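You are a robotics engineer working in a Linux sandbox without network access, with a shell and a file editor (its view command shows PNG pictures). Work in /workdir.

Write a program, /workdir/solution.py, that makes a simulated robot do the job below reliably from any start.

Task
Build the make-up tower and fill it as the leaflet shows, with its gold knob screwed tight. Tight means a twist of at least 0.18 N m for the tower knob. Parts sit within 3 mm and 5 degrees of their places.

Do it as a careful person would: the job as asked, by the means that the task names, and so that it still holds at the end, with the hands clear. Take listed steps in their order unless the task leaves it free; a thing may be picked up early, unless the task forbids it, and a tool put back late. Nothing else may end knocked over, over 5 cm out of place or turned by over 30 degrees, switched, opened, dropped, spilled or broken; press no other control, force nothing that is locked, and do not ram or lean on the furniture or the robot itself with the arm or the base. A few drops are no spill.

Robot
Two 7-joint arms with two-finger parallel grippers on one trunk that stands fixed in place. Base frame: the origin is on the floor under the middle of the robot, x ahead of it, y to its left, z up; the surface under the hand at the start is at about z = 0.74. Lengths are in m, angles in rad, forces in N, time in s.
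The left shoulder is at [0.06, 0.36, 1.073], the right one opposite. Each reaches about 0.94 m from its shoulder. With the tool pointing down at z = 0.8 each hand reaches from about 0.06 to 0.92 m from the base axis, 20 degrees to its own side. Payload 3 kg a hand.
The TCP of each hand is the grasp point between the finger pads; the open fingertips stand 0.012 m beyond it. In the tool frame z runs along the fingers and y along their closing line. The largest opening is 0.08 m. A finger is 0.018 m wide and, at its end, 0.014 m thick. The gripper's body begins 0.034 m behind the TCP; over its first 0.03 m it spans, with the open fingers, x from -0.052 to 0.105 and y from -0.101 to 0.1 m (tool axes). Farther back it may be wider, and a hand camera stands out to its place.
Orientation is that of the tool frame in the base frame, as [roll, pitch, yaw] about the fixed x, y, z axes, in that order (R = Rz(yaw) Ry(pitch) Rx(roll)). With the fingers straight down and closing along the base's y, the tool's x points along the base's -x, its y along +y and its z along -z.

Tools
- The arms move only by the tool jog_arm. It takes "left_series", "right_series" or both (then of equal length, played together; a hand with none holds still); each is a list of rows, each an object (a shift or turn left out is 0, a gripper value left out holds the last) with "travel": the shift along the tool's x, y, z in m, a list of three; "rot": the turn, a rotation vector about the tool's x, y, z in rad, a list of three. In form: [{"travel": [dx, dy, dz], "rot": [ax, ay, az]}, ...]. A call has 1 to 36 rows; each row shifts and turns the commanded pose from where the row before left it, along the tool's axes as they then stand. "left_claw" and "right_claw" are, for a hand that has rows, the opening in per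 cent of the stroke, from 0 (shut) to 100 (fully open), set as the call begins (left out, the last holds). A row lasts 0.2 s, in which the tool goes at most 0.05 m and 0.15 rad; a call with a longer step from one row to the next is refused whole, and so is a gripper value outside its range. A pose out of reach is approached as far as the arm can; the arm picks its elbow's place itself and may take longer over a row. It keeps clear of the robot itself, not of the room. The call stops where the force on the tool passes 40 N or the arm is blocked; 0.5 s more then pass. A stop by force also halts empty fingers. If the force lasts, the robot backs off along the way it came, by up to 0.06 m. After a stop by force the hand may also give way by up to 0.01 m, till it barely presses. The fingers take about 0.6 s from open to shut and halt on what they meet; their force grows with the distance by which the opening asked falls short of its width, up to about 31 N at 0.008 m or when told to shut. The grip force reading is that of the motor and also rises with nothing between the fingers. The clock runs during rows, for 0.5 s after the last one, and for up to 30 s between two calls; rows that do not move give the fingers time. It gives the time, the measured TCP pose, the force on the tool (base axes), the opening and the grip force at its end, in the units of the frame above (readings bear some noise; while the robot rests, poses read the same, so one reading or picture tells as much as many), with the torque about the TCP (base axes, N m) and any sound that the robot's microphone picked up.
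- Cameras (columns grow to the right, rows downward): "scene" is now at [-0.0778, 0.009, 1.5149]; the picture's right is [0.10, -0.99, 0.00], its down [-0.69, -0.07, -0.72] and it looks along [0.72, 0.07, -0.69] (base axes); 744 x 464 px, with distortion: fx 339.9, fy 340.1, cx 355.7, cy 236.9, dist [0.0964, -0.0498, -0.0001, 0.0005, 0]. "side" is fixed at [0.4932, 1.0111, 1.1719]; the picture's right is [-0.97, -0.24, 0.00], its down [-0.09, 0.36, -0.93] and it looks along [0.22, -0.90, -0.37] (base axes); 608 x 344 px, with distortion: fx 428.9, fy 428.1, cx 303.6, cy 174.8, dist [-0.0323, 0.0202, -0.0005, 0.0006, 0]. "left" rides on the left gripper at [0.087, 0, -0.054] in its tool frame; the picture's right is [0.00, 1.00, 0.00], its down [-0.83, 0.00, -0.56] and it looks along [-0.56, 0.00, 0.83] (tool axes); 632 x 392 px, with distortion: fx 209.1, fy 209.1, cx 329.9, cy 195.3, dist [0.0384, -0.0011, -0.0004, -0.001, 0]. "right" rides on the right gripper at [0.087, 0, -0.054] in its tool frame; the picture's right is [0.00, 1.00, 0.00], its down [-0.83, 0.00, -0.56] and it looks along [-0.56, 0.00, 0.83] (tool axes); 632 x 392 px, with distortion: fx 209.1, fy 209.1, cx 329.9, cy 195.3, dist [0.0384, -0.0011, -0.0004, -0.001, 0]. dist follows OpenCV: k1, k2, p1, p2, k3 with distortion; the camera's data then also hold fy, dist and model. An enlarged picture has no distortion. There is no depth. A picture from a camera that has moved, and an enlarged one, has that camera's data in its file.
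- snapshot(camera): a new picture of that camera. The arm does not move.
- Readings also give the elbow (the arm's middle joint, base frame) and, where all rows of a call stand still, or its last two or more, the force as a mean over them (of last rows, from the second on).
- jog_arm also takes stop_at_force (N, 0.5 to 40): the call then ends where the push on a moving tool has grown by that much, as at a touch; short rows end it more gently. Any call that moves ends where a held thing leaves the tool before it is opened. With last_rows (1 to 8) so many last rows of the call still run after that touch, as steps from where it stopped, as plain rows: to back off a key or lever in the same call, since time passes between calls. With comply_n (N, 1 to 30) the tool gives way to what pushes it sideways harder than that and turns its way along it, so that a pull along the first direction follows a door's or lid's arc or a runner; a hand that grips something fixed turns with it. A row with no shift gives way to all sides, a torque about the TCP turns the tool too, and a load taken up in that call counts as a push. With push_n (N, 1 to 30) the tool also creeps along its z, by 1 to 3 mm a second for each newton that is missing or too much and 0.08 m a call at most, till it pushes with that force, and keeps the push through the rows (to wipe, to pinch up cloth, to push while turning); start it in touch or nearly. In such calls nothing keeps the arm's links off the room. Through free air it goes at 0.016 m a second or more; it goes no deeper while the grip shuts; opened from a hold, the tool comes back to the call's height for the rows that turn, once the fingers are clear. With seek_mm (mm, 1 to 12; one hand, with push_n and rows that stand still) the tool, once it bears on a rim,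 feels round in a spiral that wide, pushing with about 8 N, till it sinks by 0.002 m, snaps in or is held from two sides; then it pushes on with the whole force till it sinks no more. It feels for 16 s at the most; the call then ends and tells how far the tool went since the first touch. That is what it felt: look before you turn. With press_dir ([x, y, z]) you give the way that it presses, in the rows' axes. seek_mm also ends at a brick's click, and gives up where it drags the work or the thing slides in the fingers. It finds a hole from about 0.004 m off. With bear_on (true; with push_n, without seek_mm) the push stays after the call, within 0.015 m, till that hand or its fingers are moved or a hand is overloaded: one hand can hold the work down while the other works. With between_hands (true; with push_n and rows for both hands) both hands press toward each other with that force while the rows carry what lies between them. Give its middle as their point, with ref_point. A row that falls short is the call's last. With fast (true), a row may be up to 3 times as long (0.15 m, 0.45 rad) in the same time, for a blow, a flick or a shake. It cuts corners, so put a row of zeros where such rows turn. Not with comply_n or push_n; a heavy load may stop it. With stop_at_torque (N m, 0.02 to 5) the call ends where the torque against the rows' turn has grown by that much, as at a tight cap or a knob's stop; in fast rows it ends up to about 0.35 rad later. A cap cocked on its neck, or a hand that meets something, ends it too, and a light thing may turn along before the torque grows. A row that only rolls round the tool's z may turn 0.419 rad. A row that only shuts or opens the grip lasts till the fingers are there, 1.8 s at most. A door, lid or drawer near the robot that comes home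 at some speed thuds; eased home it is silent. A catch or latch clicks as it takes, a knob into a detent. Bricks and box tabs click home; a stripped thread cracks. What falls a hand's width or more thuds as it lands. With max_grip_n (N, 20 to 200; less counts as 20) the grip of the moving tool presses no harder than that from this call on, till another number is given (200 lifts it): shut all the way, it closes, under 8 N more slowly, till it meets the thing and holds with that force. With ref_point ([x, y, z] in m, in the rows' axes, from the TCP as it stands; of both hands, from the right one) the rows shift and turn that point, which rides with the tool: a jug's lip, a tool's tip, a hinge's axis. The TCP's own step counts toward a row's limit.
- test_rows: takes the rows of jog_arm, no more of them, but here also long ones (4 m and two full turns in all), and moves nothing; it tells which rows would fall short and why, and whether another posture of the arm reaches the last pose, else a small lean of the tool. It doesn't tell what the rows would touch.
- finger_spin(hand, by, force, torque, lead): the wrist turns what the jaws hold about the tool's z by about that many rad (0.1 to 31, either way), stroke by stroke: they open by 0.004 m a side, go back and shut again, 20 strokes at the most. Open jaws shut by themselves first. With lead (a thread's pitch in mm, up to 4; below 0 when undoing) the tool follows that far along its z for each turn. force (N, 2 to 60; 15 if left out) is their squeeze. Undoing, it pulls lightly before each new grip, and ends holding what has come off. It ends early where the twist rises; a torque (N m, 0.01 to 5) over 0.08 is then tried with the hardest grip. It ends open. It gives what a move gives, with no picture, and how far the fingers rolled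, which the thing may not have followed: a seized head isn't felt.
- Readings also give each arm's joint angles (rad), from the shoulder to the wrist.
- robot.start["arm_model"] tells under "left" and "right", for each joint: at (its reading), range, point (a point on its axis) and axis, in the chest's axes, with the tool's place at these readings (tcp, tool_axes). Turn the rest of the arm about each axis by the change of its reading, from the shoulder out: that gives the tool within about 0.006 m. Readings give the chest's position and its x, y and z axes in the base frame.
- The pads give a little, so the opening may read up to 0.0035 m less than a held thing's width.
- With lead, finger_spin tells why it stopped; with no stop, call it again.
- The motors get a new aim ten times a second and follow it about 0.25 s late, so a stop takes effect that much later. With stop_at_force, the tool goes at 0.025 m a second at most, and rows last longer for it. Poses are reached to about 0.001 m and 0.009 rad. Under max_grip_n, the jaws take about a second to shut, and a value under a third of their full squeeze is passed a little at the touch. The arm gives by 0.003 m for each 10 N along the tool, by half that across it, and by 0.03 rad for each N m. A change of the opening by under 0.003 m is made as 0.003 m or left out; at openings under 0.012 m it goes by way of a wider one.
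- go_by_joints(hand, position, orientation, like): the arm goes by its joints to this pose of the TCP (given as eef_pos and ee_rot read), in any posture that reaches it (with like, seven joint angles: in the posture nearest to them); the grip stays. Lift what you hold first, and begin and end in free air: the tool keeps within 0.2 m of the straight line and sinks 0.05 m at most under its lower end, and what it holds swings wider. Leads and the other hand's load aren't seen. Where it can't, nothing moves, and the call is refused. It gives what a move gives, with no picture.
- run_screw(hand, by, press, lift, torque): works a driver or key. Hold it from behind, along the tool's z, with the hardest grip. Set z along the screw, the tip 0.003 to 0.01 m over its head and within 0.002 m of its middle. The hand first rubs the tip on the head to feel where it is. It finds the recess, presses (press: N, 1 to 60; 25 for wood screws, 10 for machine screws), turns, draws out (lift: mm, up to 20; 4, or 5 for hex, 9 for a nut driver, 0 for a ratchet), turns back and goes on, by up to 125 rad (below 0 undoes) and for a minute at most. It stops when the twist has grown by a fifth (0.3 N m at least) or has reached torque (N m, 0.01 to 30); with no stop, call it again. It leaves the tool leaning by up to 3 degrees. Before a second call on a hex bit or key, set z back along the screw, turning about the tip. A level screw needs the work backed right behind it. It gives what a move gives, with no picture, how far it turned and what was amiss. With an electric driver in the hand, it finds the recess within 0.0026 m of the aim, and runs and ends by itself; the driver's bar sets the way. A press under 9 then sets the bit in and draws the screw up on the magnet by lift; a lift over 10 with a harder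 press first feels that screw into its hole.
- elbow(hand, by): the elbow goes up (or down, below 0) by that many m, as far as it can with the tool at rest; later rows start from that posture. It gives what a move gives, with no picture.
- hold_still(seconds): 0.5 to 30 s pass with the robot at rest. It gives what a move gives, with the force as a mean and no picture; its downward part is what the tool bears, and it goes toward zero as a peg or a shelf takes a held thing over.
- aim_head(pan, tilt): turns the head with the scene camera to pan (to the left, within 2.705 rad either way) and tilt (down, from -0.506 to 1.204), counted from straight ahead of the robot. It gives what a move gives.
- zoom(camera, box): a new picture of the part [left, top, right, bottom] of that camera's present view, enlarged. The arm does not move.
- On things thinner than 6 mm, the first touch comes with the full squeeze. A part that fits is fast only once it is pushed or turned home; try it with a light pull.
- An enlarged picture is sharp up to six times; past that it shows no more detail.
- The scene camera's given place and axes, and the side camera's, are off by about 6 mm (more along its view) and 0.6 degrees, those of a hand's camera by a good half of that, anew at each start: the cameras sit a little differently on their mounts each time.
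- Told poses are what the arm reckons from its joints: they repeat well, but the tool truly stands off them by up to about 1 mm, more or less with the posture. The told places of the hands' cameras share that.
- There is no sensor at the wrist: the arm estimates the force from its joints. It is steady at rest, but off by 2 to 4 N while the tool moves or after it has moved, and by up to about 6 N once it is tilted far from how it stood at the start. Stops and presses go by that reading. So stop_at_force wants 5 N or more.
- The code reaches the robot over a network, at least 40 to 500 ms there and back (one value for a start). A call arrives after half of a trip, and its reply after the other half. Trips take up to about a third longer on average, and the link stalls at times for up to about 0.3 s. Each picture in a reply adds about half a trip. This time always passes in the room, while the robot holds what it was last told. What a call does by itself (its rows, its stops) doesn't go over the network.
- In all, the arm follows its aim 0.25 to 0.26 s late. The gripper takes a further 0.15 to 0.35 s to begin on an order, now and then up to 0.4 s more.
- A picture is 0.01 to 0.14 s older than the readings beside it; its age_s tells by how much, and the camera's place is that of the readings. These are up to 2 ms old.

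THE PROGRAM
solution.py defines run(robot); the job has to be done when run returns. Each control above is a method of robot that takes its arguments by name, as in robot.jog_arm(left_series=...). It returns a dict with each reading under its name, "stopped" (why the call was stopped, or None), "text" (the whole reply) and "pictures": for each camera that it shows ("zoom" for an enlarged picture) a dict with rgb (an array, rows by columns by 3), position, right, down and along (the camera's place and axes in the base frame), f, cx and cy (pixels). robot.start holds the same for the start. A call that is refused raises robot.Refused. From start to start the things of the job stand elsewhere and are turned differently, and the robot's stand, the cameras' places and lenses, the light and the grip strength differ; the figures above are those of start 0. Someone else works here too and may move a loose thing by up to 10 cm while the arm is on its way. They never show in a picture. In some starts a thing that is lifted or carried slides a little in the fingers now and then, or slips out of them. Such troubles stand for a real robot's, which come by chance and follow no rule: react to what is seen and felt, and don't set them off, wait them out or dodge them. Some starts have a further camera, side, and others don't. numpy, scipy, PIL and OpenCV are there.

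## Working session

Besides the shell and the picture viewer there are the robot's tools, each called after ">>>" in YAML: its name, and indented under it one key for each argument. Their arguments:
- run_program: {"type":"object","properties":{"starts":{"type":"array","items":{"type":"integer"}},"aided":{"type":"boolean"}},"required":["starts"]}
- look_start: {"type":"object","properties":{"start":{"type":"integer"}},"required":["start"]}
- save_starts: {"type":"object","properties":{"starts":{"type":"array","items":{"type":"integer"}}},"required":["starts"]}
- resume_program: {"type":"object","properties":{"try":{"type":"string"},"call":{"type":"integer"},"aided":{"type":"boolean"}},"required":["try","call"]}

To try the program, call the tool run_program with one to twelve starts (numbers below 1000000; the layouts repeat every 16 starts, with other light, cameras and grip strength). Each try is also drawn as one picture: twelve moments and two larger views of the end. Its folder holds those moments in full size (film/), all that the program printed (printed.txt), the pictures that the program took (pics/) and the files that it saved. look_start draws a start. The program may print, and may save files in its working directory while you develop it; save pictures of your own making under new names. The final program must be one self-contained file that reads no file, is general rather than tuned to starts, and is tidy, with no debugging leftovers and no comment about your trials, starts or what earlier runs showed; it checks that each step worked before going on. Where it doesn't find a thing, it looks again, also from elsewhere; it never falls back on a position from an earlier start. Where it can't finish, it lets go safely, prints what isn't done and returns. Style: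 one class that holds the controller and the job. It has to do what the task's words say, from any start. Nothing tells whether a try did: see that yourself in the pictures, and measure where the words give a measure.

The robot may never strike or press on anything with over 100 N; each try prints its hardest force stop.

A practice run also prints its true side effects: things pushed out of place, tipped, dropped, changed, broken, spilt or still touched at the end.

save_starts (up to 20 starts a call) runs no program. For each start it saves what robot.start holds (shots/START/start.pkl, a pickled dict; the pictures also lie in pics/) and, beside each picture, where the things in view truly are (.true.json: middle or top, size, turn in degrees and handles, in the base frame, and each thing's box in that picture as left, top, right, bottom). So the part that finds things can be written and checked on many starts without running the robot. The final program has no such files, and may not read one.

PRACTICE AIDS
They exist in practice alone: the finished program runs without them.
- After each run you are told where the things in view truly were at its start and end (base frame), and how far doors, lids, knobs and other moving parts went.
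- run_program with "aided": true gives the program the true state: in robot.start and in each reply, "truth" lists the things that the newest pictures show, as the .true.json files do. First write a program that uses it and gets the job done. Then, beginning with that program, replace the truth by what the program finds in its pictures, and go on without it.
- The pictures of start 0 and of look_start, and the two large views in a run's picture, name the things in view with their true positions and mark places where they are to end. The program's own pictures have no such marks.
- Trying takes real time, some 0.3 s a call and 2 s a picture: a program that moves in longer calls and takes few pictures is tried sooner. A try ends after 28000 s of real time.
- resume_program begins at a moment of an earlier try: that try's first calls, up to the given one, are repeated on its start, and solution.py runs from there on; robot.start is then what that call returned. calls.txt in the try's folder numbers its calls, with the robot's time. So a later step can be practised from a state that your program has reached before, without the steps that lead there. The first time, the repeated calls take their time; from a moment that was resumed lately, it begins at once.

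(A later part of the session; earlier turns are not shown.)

View /workdir/runs/016_start7/film.png

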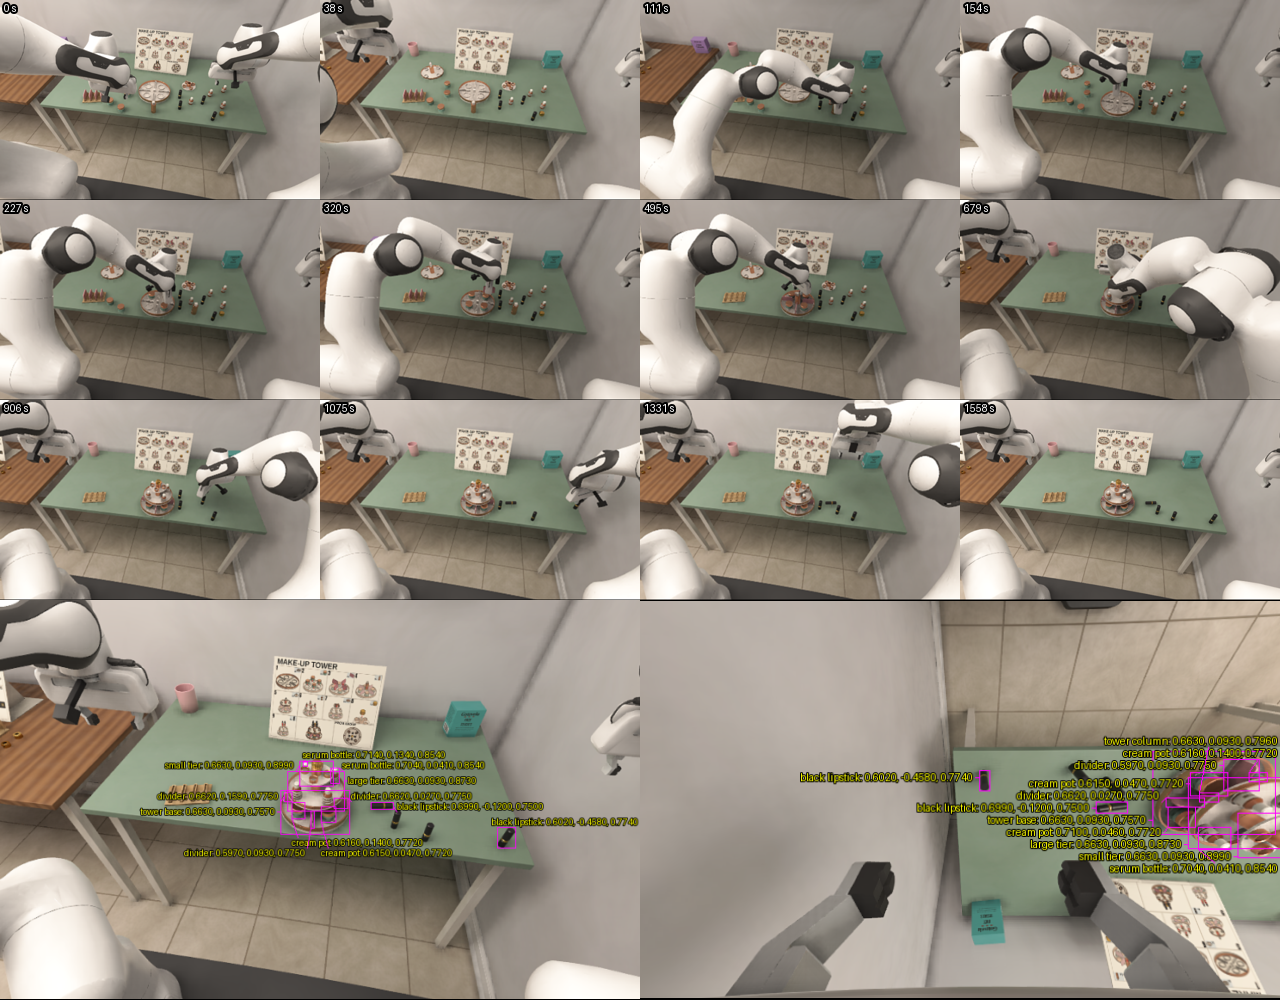

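```bash
cd /workdir && wc -l src/* dev/* && cat build.py && cat src/a_shapes.py
```

```text
    298 src/a_shapes.py
    412 src/b_vision.py
    246 src/c_room.py
    591 src/d_job.py
      1 dev/base_fit.pkl
      4 dev/data.py
     47 dev/devlog.py
     13 dev/dg.py
     61 dev/e1.py
     20 dev/e2.py
     22 dev/e3.py
     21 dev/e4.py
     16 dev/e5.py
     16 dev/e6.py
    103 dev/eng.py
     50 dev/explib.py
     11 dev/g0.py
     49 dev/g1.py
     40 dev/g2.py
     54 dev/g3.py
     27 dev/g4.py
     67 dev/lib.py
     69 dev/mounts.pkl
     14 dev/off.py
     21 dev/rl.py
      5 dev/sub.py
     15 dev/t1.py
      9 dev/t2.py
     15 dev/t3.py
     10 dev/t3b.py
     22 dev/t4.py
     21 dev/t5.py
     28 dev/t6.py
      6 dev/t7.py
     17 dev/t8.py
     13 dev/t9.py
     18 dev/vm.py
      4 dev/world0.pkl
     10 dev/world1.pkl
      9 dev/world10.pkl
      4 dev/world11.pkl
      7 dev/world12.pkl
      3 dev/world13.pkl
      4 dev/world14.pkl
      9 dev/world15.pkl
     10 dev/world2.pkl
      6 dev/world3.pkl
     10 dev/world4.pkl
      5 dev/world5.pkl
     13 dev/world6.pkl
     14 dev/world7.pkl
      9 dev/world8.pkl
      9 dev/world9.pkl
   2578 total
import sys,re
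parts=[open(f'/workdir/src/{f}.py').read() for f in ('a_shapes','b_vision','c_room','d_job')]
s=''.join(parts)
if 'final' in sys.argv: s=''.join(l for l in s.splitlines(True) if not l.rstrip().endswith('#DEV'))
else:
    s+=open('/workdir/dev/devlog.py').read()
    for a in sys.argv[1:]: s+=(open(a).read() if a.endswith('.py') else a)+'\n'
compile(s,'solution.py','exec'); open('/workdir/solution.py','w').write(s); print(len(s.splitlines()),'lines')
"""Builds the make-up tower of the leaflet and fills it.

Every part has a model made of drums and slabs. The hand cameras find the parts by matching the
models' colours and then fit their edges; the same models tell where a hand has room. Lengths are
in mm throughout and are turned into metres only at the robot's controls.
"""
from itertools import product
from types import SimpleNamespace

import cv2
import numpy as np
from scipy.spatial.transform import Rotation

QUARTER = np.pi / 2
TURN = 2 * np.pi
UP = np.array([0.0, 0.0, 1.0])
TABLE_Z = 740.0


class Record(SimpleNamespace):
    """A bundle of named values that equals only itself."""
    __eq__, __ne__, __hash__ = object.__eq__, object.__ne__, object.__hash__


# ------------------------------------------------------------------ poses (4 x 4 matrices)

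def pose_of(position=(0, 0, 0), rotation=None):
    pose = np.eye(4)
    pose[:3, 3] = position
    if rotation is not None:
        pose[:3, :3] = rotation
    return pose


def rotation_of(vector):
    return cv2.Rodrigues(np.asarray(vector, float))[0]


def vector_of(rotation):
    return Rotation.from_matrix(rotation).as_rotvec()


def about_z(angle):
    return rotation_of([0, 0, angle])


def shifted(pose, by):
    return pose_of(pose[:3, 3] + by, pose[:3, :3])


def inverse(pose):
    return np.linalg.inv(pose)


def apply(pose, points):
    return points @ pose[:3, :3].T + pose[:3, 3]


def distance(pose, other):
    return np.linalg.norm(pose[:3, 3] - other[:3, 3])


def angle_between(pose, other):
    return np.linalg.norm(vector_of(pose[:3, :3].T @ other[:3, :3]))


def heading(pose):
    """The turn of a pose about the vertical, read from its y axis."""
    return np.arctan2(-pose[0, 1], pose[1, 1])


def lean(pose):
    """How far a part's own z axis is from the vertical."""
    return np.arccos(np.clip(pose[2, 2], -1, 1))


def wrap(angle, period=TURN):
    return (angle + period / 2) % period - period / 2


def polar(radius, angle):
    return np.stack([radius * np.cos(angle), radius * np.sin(angle)], -1)


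def cell_centres(low, high, step):
    count = max(1, int(round((high - low) / step)))
    return low + (high - low) * (np.arange(count) + 0.5) / count


def lattice(*axes):
    return np.stack(np.meshgrid(*axes, indexing='ij'), -1).reshape(-1, len(axes))


# ------------------------------------------------------------------ models of the parts

# Each paint's range in brightness, redness and yellowness, as logarithms relative to the table.
PAINTS = {
    'table': ((-0.60, 0.30), (-0.03, 0.03), (-0.03, 0.03)),
    'white': ((-0.60, 0.80), (0.11, 0.22), (-0.12, -0.03)),
    'copper': ((-0.65, 0.35), (0.25, 0.52), (0.05, 0.27)),
    'mint': ((-0.80, 0.10), (-0.16, -0.05), (-0.03, 0.04)),
    'brown': ((-1.00, -0.20), (0.30, 0.70), (0.06, 0.32)),
    'black': ((-2.50, -0.85), (0.00, 0.25), (-0.20, 0.10)),
    'gold': ((-0.90, 0.40), (0.15, 0.45), (0.30, 1.20)),
    'pink': ((-0.70, 0.45), (0.25, 0.68), (-0.20, -0.08)),
    'wood': ((-0.80, 0.30), (0.22, 0.38), (0.10, 0.30)),
}
PAINT_INDEX = {name: i for i, name in enumerate(PAINTS)}


def drum(radius, z0, z1, paint, at=(0, 0), hole=0.0, taper=None, outline=False):
    """An upright cylinder, tube or cone; with outline its two contour lines count as edges."""
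    return Record(round=True, radius=radius, top_radius=radius if taper is None else taper, z0=z0, z1=z1,
                  at=np.array(at, float), hole=hole, paint=paint, outline=outline)


def slab(xs, ys, zs, paint, turn=0.0):
    low, high = np.array([xs, ys, zs], float).T
    return Record(round=False, low=low, high=high, axes=about_z(turn), paint=paint, outline=False)


def circle(radius, z, at=(0, 0), sign=0):
    """Edge samples as rows of point, tangent and sign (1: brighter inside, -1: darker inside)."""
    count = int(np.clip(radius * 1.5, 28, 72))
    angles = cell_centres(0, TURN, TURN / count)
    one = np.ones((count, 1))
    return np.hstack([polar(radius, angles) + at, z * one, polar(1, angles + QUARTER), 0 * one, sign * one])


def line(start, end, turn=0.0, sign=0, count=5):
    start, end = about_z(turn) @ start, about_z(turn) @ end
    points = start + (end - start) * np.linspace(0.15, 0.85, count)[:, None]
    tangent = (end - start) / np.linalg.norm(end - start)
    return np.hstack([points, np.tile([*tangent, sign], (count, 1))])


def rectangle(x0, x1, half, z, turn=0.0, sign=0, counts=(5, 5)):
    corners = [(x0, -half, z), (x1, -half, z), (x1, half, z), (x0, half, z)]
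    return np.vstack([line(corners[i], corners[(i + 1) % 4], turn, sign, counts[i % 2]) for i in range(4)])


def peg_edges(z0, z1):
    uprights = [line((7.75, 7.75, z0), (7.75, 7.75, z1), k * QUARTER) for k in range(4)]
    return [rectangle(-8, 8, 8, z0), rectangle(-8, 8, 8, z1), *uprights]


def rounded_corner(side, y):
    a = np.linspace(0.2, 1.37, 5)
    return np.c_[side * (23.2 + 11.8 * np.cos(a)), 0 * a + y, 33.6 + 11.8 * np.sin(a),
                 -side * np.sin(a), 0 * a, np.cos(a), 0 * a]


def surface(solid, step):
    """Samples of a solid's outside as rows of point, normal and area."""
    faces = []
    if solid.round:
        around = cell_centres(0, TURN, min(step / solid.radius, TURN / 12))
        angle, z = lattice(around, cell_centres(solid.z0, solid.z1, step)).T
        slope = (solid.top_radius - solid.radius) / (solid.z1 - solid.z0)
        radius, slant = solid.radius + slope * (z - solid.z0), np.hypot(1, slope)
        area = TURN * radius * slant * (solid.z1 - solid.z0) / len(z)
        faces.append(np.c_[polar(radius, angle) + solid.at, z, polar(1 / slant, angle), 0 * z - slope / slant, area])
        for outer, level, facing in ((solid.top_radius, solid.z1, 1), (solid.radius, solid.z0, -1)):
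            radii = cell_centres(solid.hole, outer, step)
            for radius in radii:
                angle = cell_centres(0, TURN, min(step / radius, TURN / 6))
                area = TURN * radius * (outer - solid.hole) / len(radii) / len(angle)
                faces.append(np.c_[polar(radius, angle) + solid.at, np.tile([level, 0, 0, facing, area], (len(angle), 1))])
        return np.vstack(faces)
    size = solid.high - solid.low
    for axis in range(3):
        for level, facing in ((solid.low[axis], -1), (solid.high[axis], 1)):
            points = lattice(*[[level] if k == axis else cell_centres(solid.low[k], solid.high[k], step) for k in range(3)])
            rest = [*(facing * solid.axes[:, axis]), size.prod() / size[axis] / len(points)]
            faces.append(np.c_[points @ solid.axes.T, np.tile(rest, (len(points), 1))])
    return np.vstack(faces)


def corners(solid):
    """Points whose convex hull is the solid."""
    if not solid.round:
        return lattice(*zip(solid.low, solid.high)) @ solid.axes.T
    angles = cell_centres(0, TURN, TURN / 24)
    return np.vstack([np.c_[polar(radius, angles) + solid.at, np.full(24, z)]
                      for radius, z in ((solid.radius, solid.z0), (solid.top_radius, solid.z1))])


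def blocked(solids, points, eye, skin=0.15):
    """Which of the points the solids hide from the eye; all are in the solids' own frame."""
    rays = eye - points
    rays[np.abs(rays) < 1e-9] = 1e-9
    hidden = np.zeros(len(points), bool)
    for solid in solids:
        if solid.round:
            ends = (np.array([[solid.z0 + skin], [solid.z1 - skin]]) - points[:, 2]) / rays[:, 2]
            first, last = np.maximum(ends.min(0), 0), np.minimum(ends.max(0), 1)
            slope = (solid.top_radius - solid.radius) / (solid.z1 - solid.z0)
            wall, widening = solid.radius - skin + slope * (points[:, 2] - solid.z0), slope * rays[:, 2]
            offset = points[:, :2] - solid.at
            a, b, c = (rays[:, :2] ** 2).sum(1), (offset * rays[:, :2]).sum(1), (offset ** 2).sum(1)
            nearest = np.clip((wall * widening - b) / (a - widening ** 2 + 1e-12), first, last)
            along = np.array([first, last, nearest])
            squared = (a * along + 2 * b) * along + c
            hit = (last > first) & (squared < (wall + widening * along) ** 2).any(0)
            hidden |= hit & (squared.max(0) > (solid.hole + skin) ** 2) if solid.hole else hit
        else:
            bounds = np.array([[solid.low + skin], [solid.high - skin]])
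            ends = (bounds - points @ solid.axes) / (rays @ solid.axes + 1e-12)
            hidden |= np.maximum(ends.min(0).max(1), 0) < np.minimum(ends.max(0).min(1), 1)
    return hidden


def model(solids, edges, period=0.0, step=5.0, shoulders=()):
    """A part's model. period is the turn after which it looks the same again (0: any turn);
    shoulders are a plate's rounded corners as x, z and radius."""
    skin = [np.c_[rows, np.full(len(rows), PAINT_INDEX[solid.paint])]
            for solid in solids for rows in [surface(solid, step)]]
    hull = np.vstack([corners(solid) for solid in solids])
    return Record(solids=solids, edges=np.vstack(edges), skin=np.vstack(skin), hull=hull, period=period, shoulders=shoulders,
                  paints=sorted({PAINT_INDEX[solid.paint] for solid in solids}),
                  radius=np.linalg.norm(hull[:, :2], axis=1).max(), height=hull[:, 2].max(),
                  centre=UP * np.average(np.vstack(skin)[:, 2], weights=np.vstack(skin)[:, 6]))


AXES = [k * QUARTER for k in range(4)]
RINGS = [polar(66.0, angle + QUARTER / 2) for angle in AXES]
CUPS = [polar(34.6, angle) for angle in AXES]
RACK_PLACES = [np.array([0, y, 8]) for y in (-52.5, -17.5, 17.5, 52.5)]

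MODELS = {
    'base': model(
        [drum(109.8, 0, 12, 'white'), drum(109.8, 11, 26, 'copper', hole=104), slab((-8, 8), (-8, 8), (12, 32.3), 'white'),
         *[drum(24.7, 12, 18.3, 'white', at, hole=22) for at in RINGS],
         *[slab((27.3, 104), (-5.6, 5.6), (12, 21), 'white', turn) for turn in AXES]],
        [circle(109.8, 26), circle(103.6, 12, sign=1), rectangle(-8, 8, 8, 32.3, sign=1),
         *[circle(radius, z, at, sign) for at in RINGS for radius, z, sign in ((24.7, 18.9, 1), (21.75, 17.8, -1))],
         *[rectangle(27.3, 105, 5.6, 22.2, turn, 1, (12, 2)) for turn in AXES],
         *[rectangle(30.3, 101.7, 2.4, 21, turn, -1, (12, 1)) for turn in AXES]],
        QUARTER, 18),
    'pot': model(
        [drum(21, 0, 28, 'mint', outline=True), drum(21.5, 28, 38.5, 'copper', outline=True),
         drum(21.5, 38.5, 40, 'copper', taper=20)],
        [circle(21, 1.5), circle(21.5, 28), circle(21.5, 38.5), circle(20, 40)], step=7),
    'divider': model(
        [slab((-35, 35), (-1.95, 1.95), (0, 35), 'pink'), slab((-23.2, 23.2), (-1.95, 1.95), (35, 45.4), 'pink')],
        [rows for y in (-1.95, 1.95) for rows in (
            line((-30, y, 45.4), (30, y, 45.4), count=12), line((-40, y, 0), (40, y, 0), count=12),
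            line((-35, y, -4), (-35, y, 39), count=9), line((35, y, -4), (35, y, 39), count=9),
            rounded_corner(-1, y), rounded_corner(1, y))] + [line((x, -1.5, 0), (x, 1.5, 0)) for x in (-35, 35)],
        np.pi, 8, [(-23.2, 33.6, 11.8), (23.2, 33.6, 11.8)]),
    'rack': model(
        [slab((-45, 45), (-70, 70), (0, 8), 'wood'),
         *[slab((-39.5, 39.5), (y - 5.8, y + 5.8), (8, 17.5), 'wood') for _, y, _ in RACK_PLACES]],
        [rectangle(-44.9, 44.9, 69.9, 7.9, counts=(12, 18))], np.pi, 14),
    'column': model(
        [drum(16, 0, 70, 'copper', outline=True), slab((-7.9, 7.9), (-7.9, 7.9), (70, 86.5), 'white')],
        [circle(16, 0.3), circle(16, 70), *peg_edges(70, 86.5)], QUARTER, 7),
    'large tier': model(
        [drum(87.9, 0, 6, 'white'), drum(87.7, 5, 15.3, 'copper', hole=83.4), drum(16, 6, 62, 'copper', outline=True),
         slab((-7.9, 7.9), (-7.9, 7.9), (62, 89.5), 'white'), drum(4, 89.5, 102.5, 'white', outline=True),
         *[drum(16.7, 6, 15.2, 'white', at, hole=14.7) for at in RINGS]],
        [circle(87.7, 15.3), circle(83.4, 6, sign=1), circle(87.9, 0.2), circle(16, 6), circle(16, 62), *peg_edges(62, 89.5),
         *[circle(radius, z, at, sign) for at in RINGS for radius, z, sign in ((16.7, 15.2, 1), (14, 14.2, -1))]],
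        QUARTER, 14),
    'bottle': model(
        [drum(13.5, 0, 11, 'brown', outline=True), drum(13.5, 11, 28, 'white', outline=True), drum(13.5, 28, 32, 'brown'),
         drum(13.5, 32, 38, 'brown', taper=8), drum(8, 38, 52, 'white', outline=True), drum(8, 52, 54, 'white', taper=6)],
        [circle(13.5, 1), circle(13.5, 11), circle(13.5, 28), circle(13.5, 32), circle(8, 38), circle(8, 52), circle(6, 54)]),
    'small tier': model(
        [drum(49, 0, 5, 'white'), drum(15, 5, 30, 'copper', outline=True),
         *[drum(13, 5, 15.6, 'copper', at, hole=10.5) for at in CUPS]],
        [circle(49, 5, sign=1), circle(15, 5), circle(15, 30), rectangle(-8.35, 8.35, 8.35, 30, sign=-1),
         *[circle(radius, z, at) for at in CUPS for radius, z in ((13, 15.6), (13, 5), (10.5, 5), (10.5, 14.9))]],
        QUARTER, 8),
    'knob': model(
        [drum(14.7, 0, 17.5, 'gold', outline=True), drum(14.7, 17.5, 22, 'gold', taper=11)],
        [circle(14.7, 1.4), circle(11, 22)]),
    'lipstick': model(
        [drum(9.8, 0, 25, 'black', outline=True), drum(10, 25, 28.7, 'gold'), drum(10, 28.7, 66, 'black', outline=True),
         drum(10, 66, 68, 'black', taper=8)],
        [circle(9.8, 0.5), circle(10, 25), circle(10, 28.7), circle(10, 66), circle(8, 68)]),
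}


def loaded_rack(places):
    """The model of the rack with dividers in these of its places."""
    rack, divider = MODELS['rack'], MODELS['divider']
    plates = [slab(*zip(solid.low + place, solid.high + place), solid.paint) for place in places for solid in divider.solids]
    edges = [divider.edges + [*place, 0, 0, 0, 0] for place in places]
    return model([*rack.solids, *plates], [rack.edges, *edges], np.pi if len(places) == len(RACK_PLACES) else TURN, 14)


def hand_solids(gap):
    """What of a hand its own camera sees, in the tool frame."""
    half = gap / 2
    fingers = [slab((-width, width), sorted((side * (half + inner), side * (half + outer))), zs, 'black')
               for side in (-1, 1) for width, inner, outer, zs in ((9.5, -0.3, 15, (-9, 10.5)), (11.5, 1, 28, (-40, -5)))]
    return [*fingers, slab((-34, 34), (-104, 104), (-100, -33), 'white')]
```

```bash
cd /workdir && cat src/b_vision.py
```

```text
# ------------------------------------------------------------------ pictures

def make_view(picture, hand):
    """A picture of a hand's camera, with the tool's pose and opening at that moment."""
    return Record(hand=hand, tool=hand.tool, gap=hand.gap, paints=None,
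                  image=cv2.GaussianBlur(picture['rgb'].astype(np.float32), (0, 0), 0.8),
                  focal=picture['f'], centre=np.array([picture['cx'], picture['cy']]) - 0.5)


def camera_of(view):
    return view.tool @ view.hand.mount


def project(view, points):
    """Pixels and depths of points; those behind the camera land far outside the picture."""
    seen = apply(inverse(camera_of(view)), points)
    depth = np.maximum(seen[..., 2], 1e-3)
    return seen[..., :2] / depth[..., None] * view.focal + view.centre, depth


def inside(view, pixels, border=0):
    rows, columns = view.image.shape[:2]
    return ((pixels >= border) & (pixels <= [columns - 1 - border, rows - 1 - border])).all(-1)


def lookup(view, table, pixels, layers=Ellipsis):
    """The entries of a per-pixel table at the pixels, which are kept within the picture."""
    rows, columns = view.image.shape[:2]
    index = np.clip(pixels + 0.5, 0, [columns - 1, rows - 1]).astype(int)
    return table[index[..., 1], index[..., 0], layers]


def paints_of(view):
    """For each pixel and paint: 1 where the colour is that paint's, down to -1 where it is not."""
    if view.paints is None:
        red, green, blue = np.moveaxis(np.log((view.image + 6) / (view.hand.table_colour + 6)), -1, 0)
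        features = (red + green + blue) / 3, red - green, green - blue
        layers = []
        for ranges in PAINTS.values():
            miss = sum((np.clip(value, *span) - value) ** 2 / scale ** 2
                       for value, span, scale in zip(features, ranges, (0.2, 0.05, 0.05)))
            layers.append(2 * np.exp(-miss) - 1)
        view.paints = np.stack(layers, -1).astype(np.float32)
    return view.paints


def silhouette(view, bodies, grow=0.0):
    """A mask of the pixels that the bodies (solids with a pose) cover, grown by so many mm."""
    mask = np.zeros(view.image.shape[:2], np.uint8)
    for solids, pose in bodies:
        for solid in solids:
            pixels, depth = project(view, apply(pose, corners(solid)))
            if depth.min() > 5:
                hull = cv2.convexHull(np.round(pixels).astype(np.int32))
                cv2.fillConvexPoly(mask, hull, 1)
                cv2.polylines(mask, [hull], True, 1, 1 + int(2 * grow * view.focal / depth.mean()))
    return mask.astype(bool)


def own_hand(view):
    return hand_solids(view.gap), view.tool


def body_of(thing):
    return thing.model.solids, thing.pose


def unhidden(view, points, bodies):
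    """Which points none of the bodies hides from the view."""
    seen, eye = np.ones(len(points), bool), camera_of(view)[:3, 3]
    for solids, pose in bodies:
        back = inverse(pose)
        seen[seen] = ~blocked(solids, apply(back, points[seen]), apply(back, eye))
    return seen


def visible(view, points, bodies):
    """Which points lie in the picture and are hidden neither by the bodies nor by the hand."""
    seen = inside(view, project(view, points)[0], 4)
    seen[seen] = unhidden(view, points[seen], [own_hand(view), *bodies])
    return seen


def in_front(view, shape, pose, others):
    """The bodies of those other things that may hide some of a part from this view."""
    eye = camera_of(view)[:3, 3]

    def cone(model_, pose_):
        ray = apply(pose_, UP * model_.height / 2) - eye
        length = np.linalg.norm(ray)
        return ray / length, np.arcsin(min(1, np.hypot(model_.radius, model_.height / 2) / length))

    ray, spread = cone(shape, pose)
    cones = [cone(other.model, other.pose) for other in others]
    return [body_of(other) for other, (other_ray, other_spread) in zip(others, cones)
            if np.arccos(np.clip(ray @ other_ray, -1, 1)) < spread + other_spread]


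# ------------------------------------------------------------------ fitting a model's edges

def grazing_points(centre, radius, eye):
    """Where the eye's rays touch a circle."""
    toward = eye - centre
    spread = np.arccos(min(1, radius / max(np.hypot(*toward), 1e-6)))
    return centre + polar(radius, np.arctan2(toward[1], toward[0]) + np.array([-spread, spread]))


def edge_samples(view, shape, pose, others):
    """The points, tangents and signs of a part's edges that the view shows."""
    eye = apply(inverse(pose), camera_of(view)[:3, 3])
    rows = [shape.edges]
    for solid in shape.solids:
        if solid.outline:
            rows += [line((x, y, solid.z0), (x, y, solid.z1), count=3 + int((solid.z1 - solid.z0) / 5))
                     for x, y in grazing_points(solid.at, solid.radius, eye[:2])]
    for *centre, radius in shape.shoulders:
        rows += [line((x, -1.5, z), (x, 1.5, z)) for x, z in grazing_points(np.array(centre), radius, eye[::2])]
    rows = np.vstack(rows)
    points = apply(pose, rows[:, :3])
    seen = visible(view, points, [(shape.solids, pose), *in_front(view, shape, pose, others)])
    return points[seen], rows[seen, 3:6] @ pose[:3, :3].T, rows[seen, 6]


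def edges_in_picture(view, points, tangents):
    """The pixels of edge samples, their normals in the picture and the pixels to a millimetre there."""
    pixels, depth = project(view, points)
    along = project(view, points + 0.1 * tangents)[0] - pixels
    normals = along[:, ::-1] * [1, -1] / (np.linalg.norm(along, axis=1, keepdims=True) + 1e-9)
    return pixels, normals, view.focal / np.median(depth)


def edge_slopes(view, pixels, normals, signs, reach):
    """The picture's slope along each sample's normal, in half pixels out to reach on both sides."""
    steps = np.arange(-round(reach) - 1.5, round(reach) + 1.51, 0.5)
    across = normals[:, None] * steps[None, :, None]
    profile = 0
    for aside in (-1.5, 0, 1.5):
        at = ((pixels + aside * normals[:, ::-1] * [-1, 1])[:, None] + across).astype(np.float32)
        profile = profile + cv2.remap(view.image, at, None, cv2.INTER_CUBIC, borderMode=cv2.BORDER_REPLICATE) / 3
    change = profile[:, 2:] - profile[:, :-2]
    return steps[1:-1], np.linalg.norm(change, axis=2) * (change.sum(2) * signs[:, None] >= 0)


def common_shift(view, pixels, normals, signs, reach):
    """The shift in the picture, up to reach pixels, that lays most of the samples onto edges."""
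    steps, slope = edge_slopes(view, pixels, normals, signs, reach)
    spacing = max(1.0, reach / 12)
    merit = cv2.blur(np.sqrt(np.minimum(slope, 40)).astype(np.float32), (1 + 2 * int(spacing), 1))
    axis = np.arange(-int(reach / spacing), int(reach / spacing) + 1) * spacing
    shifts = lattice(axis, axis)
    shifts = shifts[np.linalg.norm(shifts, axis=1) <= reach]
    index = np.round(2 * (shifts @ normals.T - steps[0])).astype(int)
    return shifts[merit[np.arange(len(pixels)), index].sum(1).argmax()]


def nearest_edges(view, pixels, normals, signs, reach):
    """For each sample, the offset along its normal to the likeliest edge, and that edge's contrast."""
    steps, slope = edge_slopes(view, pixels, normals, signs, reach)
    before, middle, after, steps = slope[:, :-2], slope[:, 1:-1], slope[:, 2:], steps[1:-1]
    peaks = (middle >= after) & (middle > before) & (middle > 3)
    merit = peaks * np.sqrt(middle) * np.exp(-0.5 * (steps / (0.6 * reach)) ** 2)
    best = np.arange(len(pixels)), merit.argmax(1)
    bend = np.minimum(before[best] - 2 * middle[best] + after[best], -1e-6)
    return steps[best[1]] + 0.25 * np.clip((before[best] - after[best]) / bend, -1, 1), middle[best] * peaks[best]


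def edge_equations(view, points, tangents, signs, reach):
    """Matches edge samples within reach (mm). Gives how each match's offset (pixels) changes with a
    shift of its point, the offsets, their weights and whether each sample lies on an edge."""
    pixels, normals, scale = edges_in_picture(view, points, tangents)
    shift = common_shift(view, pixels, normals, signs, min(reach * scale, 90)) if reach > 2 else np.zeros(2)
    play = np.clip(min(reach, 2) * scale, 2, 20)
    own, contrast = nearest_edges(view, pixels + shift, normals, signs, play)
    offsets = own + normals @ shift
    in_camera = np.c_[normals * view.focal, -((pixels - view.centre) * normals).sum(1)] / project(view, points)[1][:, None]
    weights = 4 * np.minimum(contrast / 15, 1) / (1 + (own / (0.3 * play)) ** 2)
    on_edge = (contrast > 0) & (np.abs(offsets) < max(1.0, 0.35 * scale))
    return in_camera @ camera_of(view)[:3, :3].T, offsets, weights, on_edge


def twist_rows(gradients, points, pose):
    """How the offsets change with a shift and a turn of the points, in the axes of the pose."""
    return np.hstack([gradients @ pose[:3, :3], np.cross(points - pose[:3, 3], gradients) @ pose[:3, :3]])


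def twisted(pose, twist):
    return pose @ pose_of(twist[:3], rotation_of(twist[3:]))


def fit_edges(shape, pose, views, others, freedom, reaches=(3, 2, 1.2, 0.7, 0.5), frame=None):
    """Moves a model onto the edges in the views. freedom is the expected spread of the shift and the
    turn in the axes of frame (the base's, at the part). Gives the pose, the share of the visible
    edge samples that lie on edges, and their number."""
    frame = pose_of(pose[:3, 3]) if frame is None else frame
    relative, twist = inverse(frame) @ pose, np.zeros(6)
    stiffness = 1 / (np.array(freedom, float) + 1e-6) ** 2
    on_edge = []
    for reach in reaches:
        matrix, vector, on_edge = np.diag(stiffness), -stiffness * twist, []
        for view in views:
            points, tangents, signs = edge_samples(view, shape, pose, others)
            if len(points) > 3:
                gradients, offsets, weights, hits = edge_equations(view, points, tangents, signs, reach)
                rows = twist_rows(gradients, points, twisted(frame, twist))
                matrix, vector = matrix + rows.T @ (rows * weights[:, None]), vector + rows.T @ (weights * offsets)
                on_edge += list(hits)
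        twist = twist + np.linalg.solve(matrix, vector)
        pose = twisted(frame, twist) @ relative
    return Record(pose=pose, support=np.mean(on_edge) if on_edge else 0.0, count=len(on_edge))


def apparent_move(view, shape, pose, new_pose):
    """The farthest that a part's edges move across themselves in the view between two poses, in mm."""
    points, tangents, _ = edge_samples(view, shape, pose, [])
    pixels, normals, _ = edges_in_picture(view, points, tangents)
    moved, depth = project(view, apply(new_pose @ inverse(pose), points))
    return np.abs(((moved - pixels) * normals).sum(1) * depth / view.focal).max()


def finger_edges(view):
    """The outline of the two dark pads, but for their gripping sides."""
    rows = []
    for side in (-1, 1):
        inner, outer = side * (view.gap / 2 + 1), side * (view.gap / 2 + 9.5)
        rows += [line((8.8, inner, 9.4), (8.8, outer - side, 9.4), sign=side, count=8),
                 line((8.8, outer, 9.4), (8.8, outer, -5.7), sign=side, count=12),
                 line((-8.8, outer - 2 * side, -5.55), (-8.8, inner, -5.55), sign=side, count=6)]
    rows = np.vstack(rows)
    return apply(view.tool, rows[:, :3]), rows[:, 3:6] @ view.tool[:3, :3].T, rows[:, 6]


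def fit_mount(hand, finger_views, views, shape, pose, others, reaches):
    """Finds how a hand's camera sits on its mount, from the pads and from one part seen from several
    sides; the arm's own small error is left free for each side. Sets hand.mount and gives the
    part's pose and the least share of edge samples that lie on edges in a view."""
    spread = [5, 5, 5, 0.008, 0.008, 0.008, 10, 10, 2, 0.001, 0.001, 0.1] + [0.25] * 3 * len(views)
    stiffness, state = 1 / np.array(spread) ** 2, np.zeros(len(spread))
    error = inverse(hand.told_mount) @ hand.mount
    state[:6] = *error[:3, 3], *vector_of(error[:3, :3])
    for reach in reaches:
        matrix, vector, support = np.diag(stiffness), -stiffness * state, []
        for i, view in enumerate([*views, *finger_views]):
            own = slice(12 + 3 * i, 15 + 3 * i)
            part = shifted(twisted(pose, state[6:12]), state[own]) if i < len(views) else None
            points, tangents, signs = finger_edges(view) if part is None else edge_samples(view, shape, part, others)
            if len(points) < 4:
                continue
            gradients, offsets, weights, hits = edge_equations(view, points, tangents, signs, reach)
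            rows = np.zeros((len(points), len(state)))
            rows[:, :6] = -twist_rows(gradients, points, camera_of(view))
            if part is not None:
                rows[:, 6:12], rows[:, own] = twist_rows(gradients, points, part), gradients
            matrix, vector = matrix + rows.T @ (rows * weights[:, None]), vector + rows.T @ (weights * offsets)
            support.append(hits.mean())
        state = state + np.linalg.solve(matrix, vector)
        hand.mount = twisted(hand.told_mount, state[:6])
    return Record(pose=twisted(pose, state[6:12]), support=min(support))


def rough_mount(hand, finger_views):
    """Shifts hand.mount so that it lays the pads' outlines best onto the views."""
    samples = [finger_edges(view) for view in finger_views]

    def merit(shift):
        hand.mount, total = hand.told_mount @ pose_of(shift), 0
        for view, (points, tangents, signs) in zip(finger_views, samples):
            pixels, normals, scale = edges_in_picture(view, points, tangents)
            total += np.sqrt(edge_slopes(view, pixels, normals, signs, scale)[1].max(1)).sum()
        return total

    sideways, along = np.arange(-10, 10.1, 2), np.arange(-18, 18.1, 3)
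    hand.mount = hand.told_mount @ pose_of(max(lattice(sideways, sideways, along), key=merit))


# ------------------------------------------------------------------ finding parts by their colours

def table_colour(views):
    """The colour that most of the work area has in these views."""
    spots = lattice(np.arange(560, 950, 10.0), np.arange(-500, 500, 10.0), [TABLE_Z])
    colours = np.vstack([lookup(view, view.image, project(view, spots[visible(view, spots, [])])[0]) for view in views])
    tints = np.diff(np.log(colours + 6), axis=1)
    common = np.median(tints, axis=0)
    for width in (0.08, 0.05, 0.03):
        alike = np.linalg.norm(tints - common, axis=1) < width
        common = tints[alike].mean(0)
    return colours[alike].mean(0)


def skin_samples(view, shape, pose, others=()):
    """The visible points of a part's surface, their paints and the area that each shows to the view."""
    points, normals = apply(pose, shape.skin[:, :3]), shape.skin[:, 3:6] @ pose[:3, :3].T
    rays = camera_of(view)[:3, 3] - points
    areas = shape.skin[:, 6] * (normals * rays).sum(1) / np.linalg.norm(rays, axis=1)
    seen = areas > 0.2 * shape.skin[:, 6]
    bodies = [(shape.solids, pose), *in_front(view, shape, pose, others)]
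    seen[seen] = unhidden(view, (points + 0.3 * normals)[seen], bodies)
    return points[seen], shape.skin[seen, 7].astype(int), areas[seen]


def explained(view, things):
    """The pixels that the hand covers or that show one of the things in its own colours."""
    mask = silhouette(view, [own_hand(view)], 1)
    for thing in things:
        covered = silhouette(view, [body_of(thing)], 1.5)
        colours = paints_of(view)[covered]
        foreign = np.delete(colours, [PAINT_INDEX['table'], *thing.model.paints], axis=1).max(1)
        mask[covered] |= foreign < np.maximum(0.3, colours[:, thing.model.paints].max(1) + 0.3)
    return mask


def colour_scores(shape, pose, shifts, views, masks):
    """How well a part's colours, and those of the table round it, match at each shift of the pose.
    Masked pixels tell nothing either way."""
    middle = shifts.mean(0)
    pose, shifts = shifted(pose, middle), shifts - middle
    outward = np.c_[polar(1, cell_centres(0, TURN, TURN / 20)), np.zeros(20)]
    hull = apply(pose, shape.hull)
    halo = hull[(hull @ outward.T).argmax(0)] + 7 * outward
    halo[:, 2] = TABLE_Z
    total, evidence = np.zeros(len(shifts)), np.full(len(shifts), 0.3)
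    for view, mask in zip(views, masks):
        points, paints, areas = skin_samples(view, shape, pose)
        if not len(points):
            continue
        weights = areas / np.sqrt(np.bincount(paints, areas)[paints])
        weights /= weights.sum()
        ring = halo[unhidden(view, halo, [(shape.solids, pose)]) & (hull[:, 2].min() < TABLE_Z + 3)]
        points, paints = np.vstack([points, ring]), np.r_[paints, np.full(len(ring), PAINT_INDEX['table'])]
        weights = np.r_[weights, np.full(len(ring), 0.02)]
        pixels = project(view, points + shifts[:, None])[0]
        telling = weights / weights.sum() * (inside(view, pixels) & ~lookup(view, mask, pixels))
        total += (telling * lookup(view, paints_of(view), pixels, paints)).sum(1)
        evidence += telling.sum(1)
    return total / evidence


def likely_places(shape, stances, area, views, masks):
    """Poses where a part may be, the likeliest first. stances are its poses at the origin."""
    step = 8.0 if shape.radius > 60 else 4.0
    spots = lattice(*[np.arange(low, high, step) for low, high in area], [0.0])
    found = []
    for stance in stances:
        votes, centre = np.zeros(len(spots)), apply(stance, shape.centre)
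        for view, mask in zip(views, masks):
            pixels = project(view, spots + centre)[0]
            votes += lookup(view, paints_of(view), pixels)[:, shape.paints].max(1) * (inside(view, pixels) & ~lookup(view, mask, pixels))
        seeds = spots[votes > 0.3]
        blocks = np.unique(seeds // 100, axis=0, return_inverse=True)[1].ravel()
        for block in np.unique(blocks):
            shifts = seeds[blocks == block]
            scores = colour_scores(shape, stance, shifts, views, masks)
            found += [(score, shifted(stance, shift)) for score, shift in zip(scores, shifts) if score > 0.1]
    best = []
    for score, pose in sorted(found, key=lambda entry: -entry[0]):
        if len(best) < 12 and all(np.linalg.norm(apply(pose, shape.centre) - apply(other, shape.centre)) > 16 for _, other in best):
            best.append((score, pose))
    return best


ON_TABLE = (6, 6, 0.2, 0.001, 0.001, 0.15)


def fit_turned(shape, pose, turns, views, others, reaches):
    """The best of the fits that begin at these turns of a standing part."""
    fits = [fit_edges(shape, pose @ pose_of(rotation=about_z(turn)), views, others, ON_TABLE, reaches) for turn in turns]
    return max(fits, key=lambda fit: fit.support)


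def fit_any_turn(shape, pose, views, others):
    """Fits a part whose turn about the vertical is known roughly or not at all."""
    span, step = {0: 0, QUARTER: QUARTER}.get(shape.period, 0.4), min(0.3, 12 / shape.radius)
    pose = fit_turned(shape, pose, cell_centres(-span / 2, span / 2, step), views, others, (8, 2, 1.2)).pose
    if shape.period:
        pose = fit_turned(shape, pose, np.linspace(-step, step, 7) / 2, views, others, (2, 1.2)).pose
    return fit_edges(shape, pose, views, others, ON_TABLE)


def colour_score(shape, pose, views, masks):
    return colour_scores(shape, pose, np.zeros((1, 3)), views, masks)[0]


# ------------------------------------------------------------------ the table as a map

MAP_AREA = ((450, 1150), (-800, 850))
MAP_STEP = 5.0
MAP_SHAPE = tuple(int((high - low) / MAP_STEP) for low, high in MAP_AREA)
MAP_CELLS = lattice(*[cell_centres(low, high, MAP_STEP) for low, high in MAP_AREA], [TABLE_Z])


def strange_cells(view, things):
    """For each cell of the map: whether the view shows bare table there, and whether it shows
    something that is none of the things."""
    pixels = project(view, MAP_CELLS)[0]
    telling = inside(view, pixels, 2) & ~lookup(view, explained(view, things), pixels)
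    bare = lookup(view, paints_of(view), pixels, PAINT_INDEX['table']) > -0.5
    return (telling & bare).reshape(MAP_SHAPE), (telling & ~bare).reshape(MAP_SHAPE)


def opened(cells, size):
    return cv2.morphologyEx(cells.astype(np.uint8), cv2.MORPH_OPEN, np.ones((size, size), np.uint8)).astype(bool)


def map_table(views, things):
    """Gives the cells that are table, and those of them on which something foreign stands."""
    bare, strange = np.any([strange_cells(view, things) for view in views], axis=0)
    _, labels, stats, _ = cv2.connectedComponentsWithStats(opened(bare, 3).astype(np.uint8))
    largest = labels == 1 + stats[1:, cv2.CC_STAT_AREA].argmax()
    top = np.zeros(MAP_SHAPE, np.uint8)
    cv2.fillConvexPoly(top, cv2.convexHull(cv2.findNonZero(largest.astype(np.uint8))), 1)
    return top.astype(bool), opened(top.astype(bool) & strange & ~bare, 4)
```

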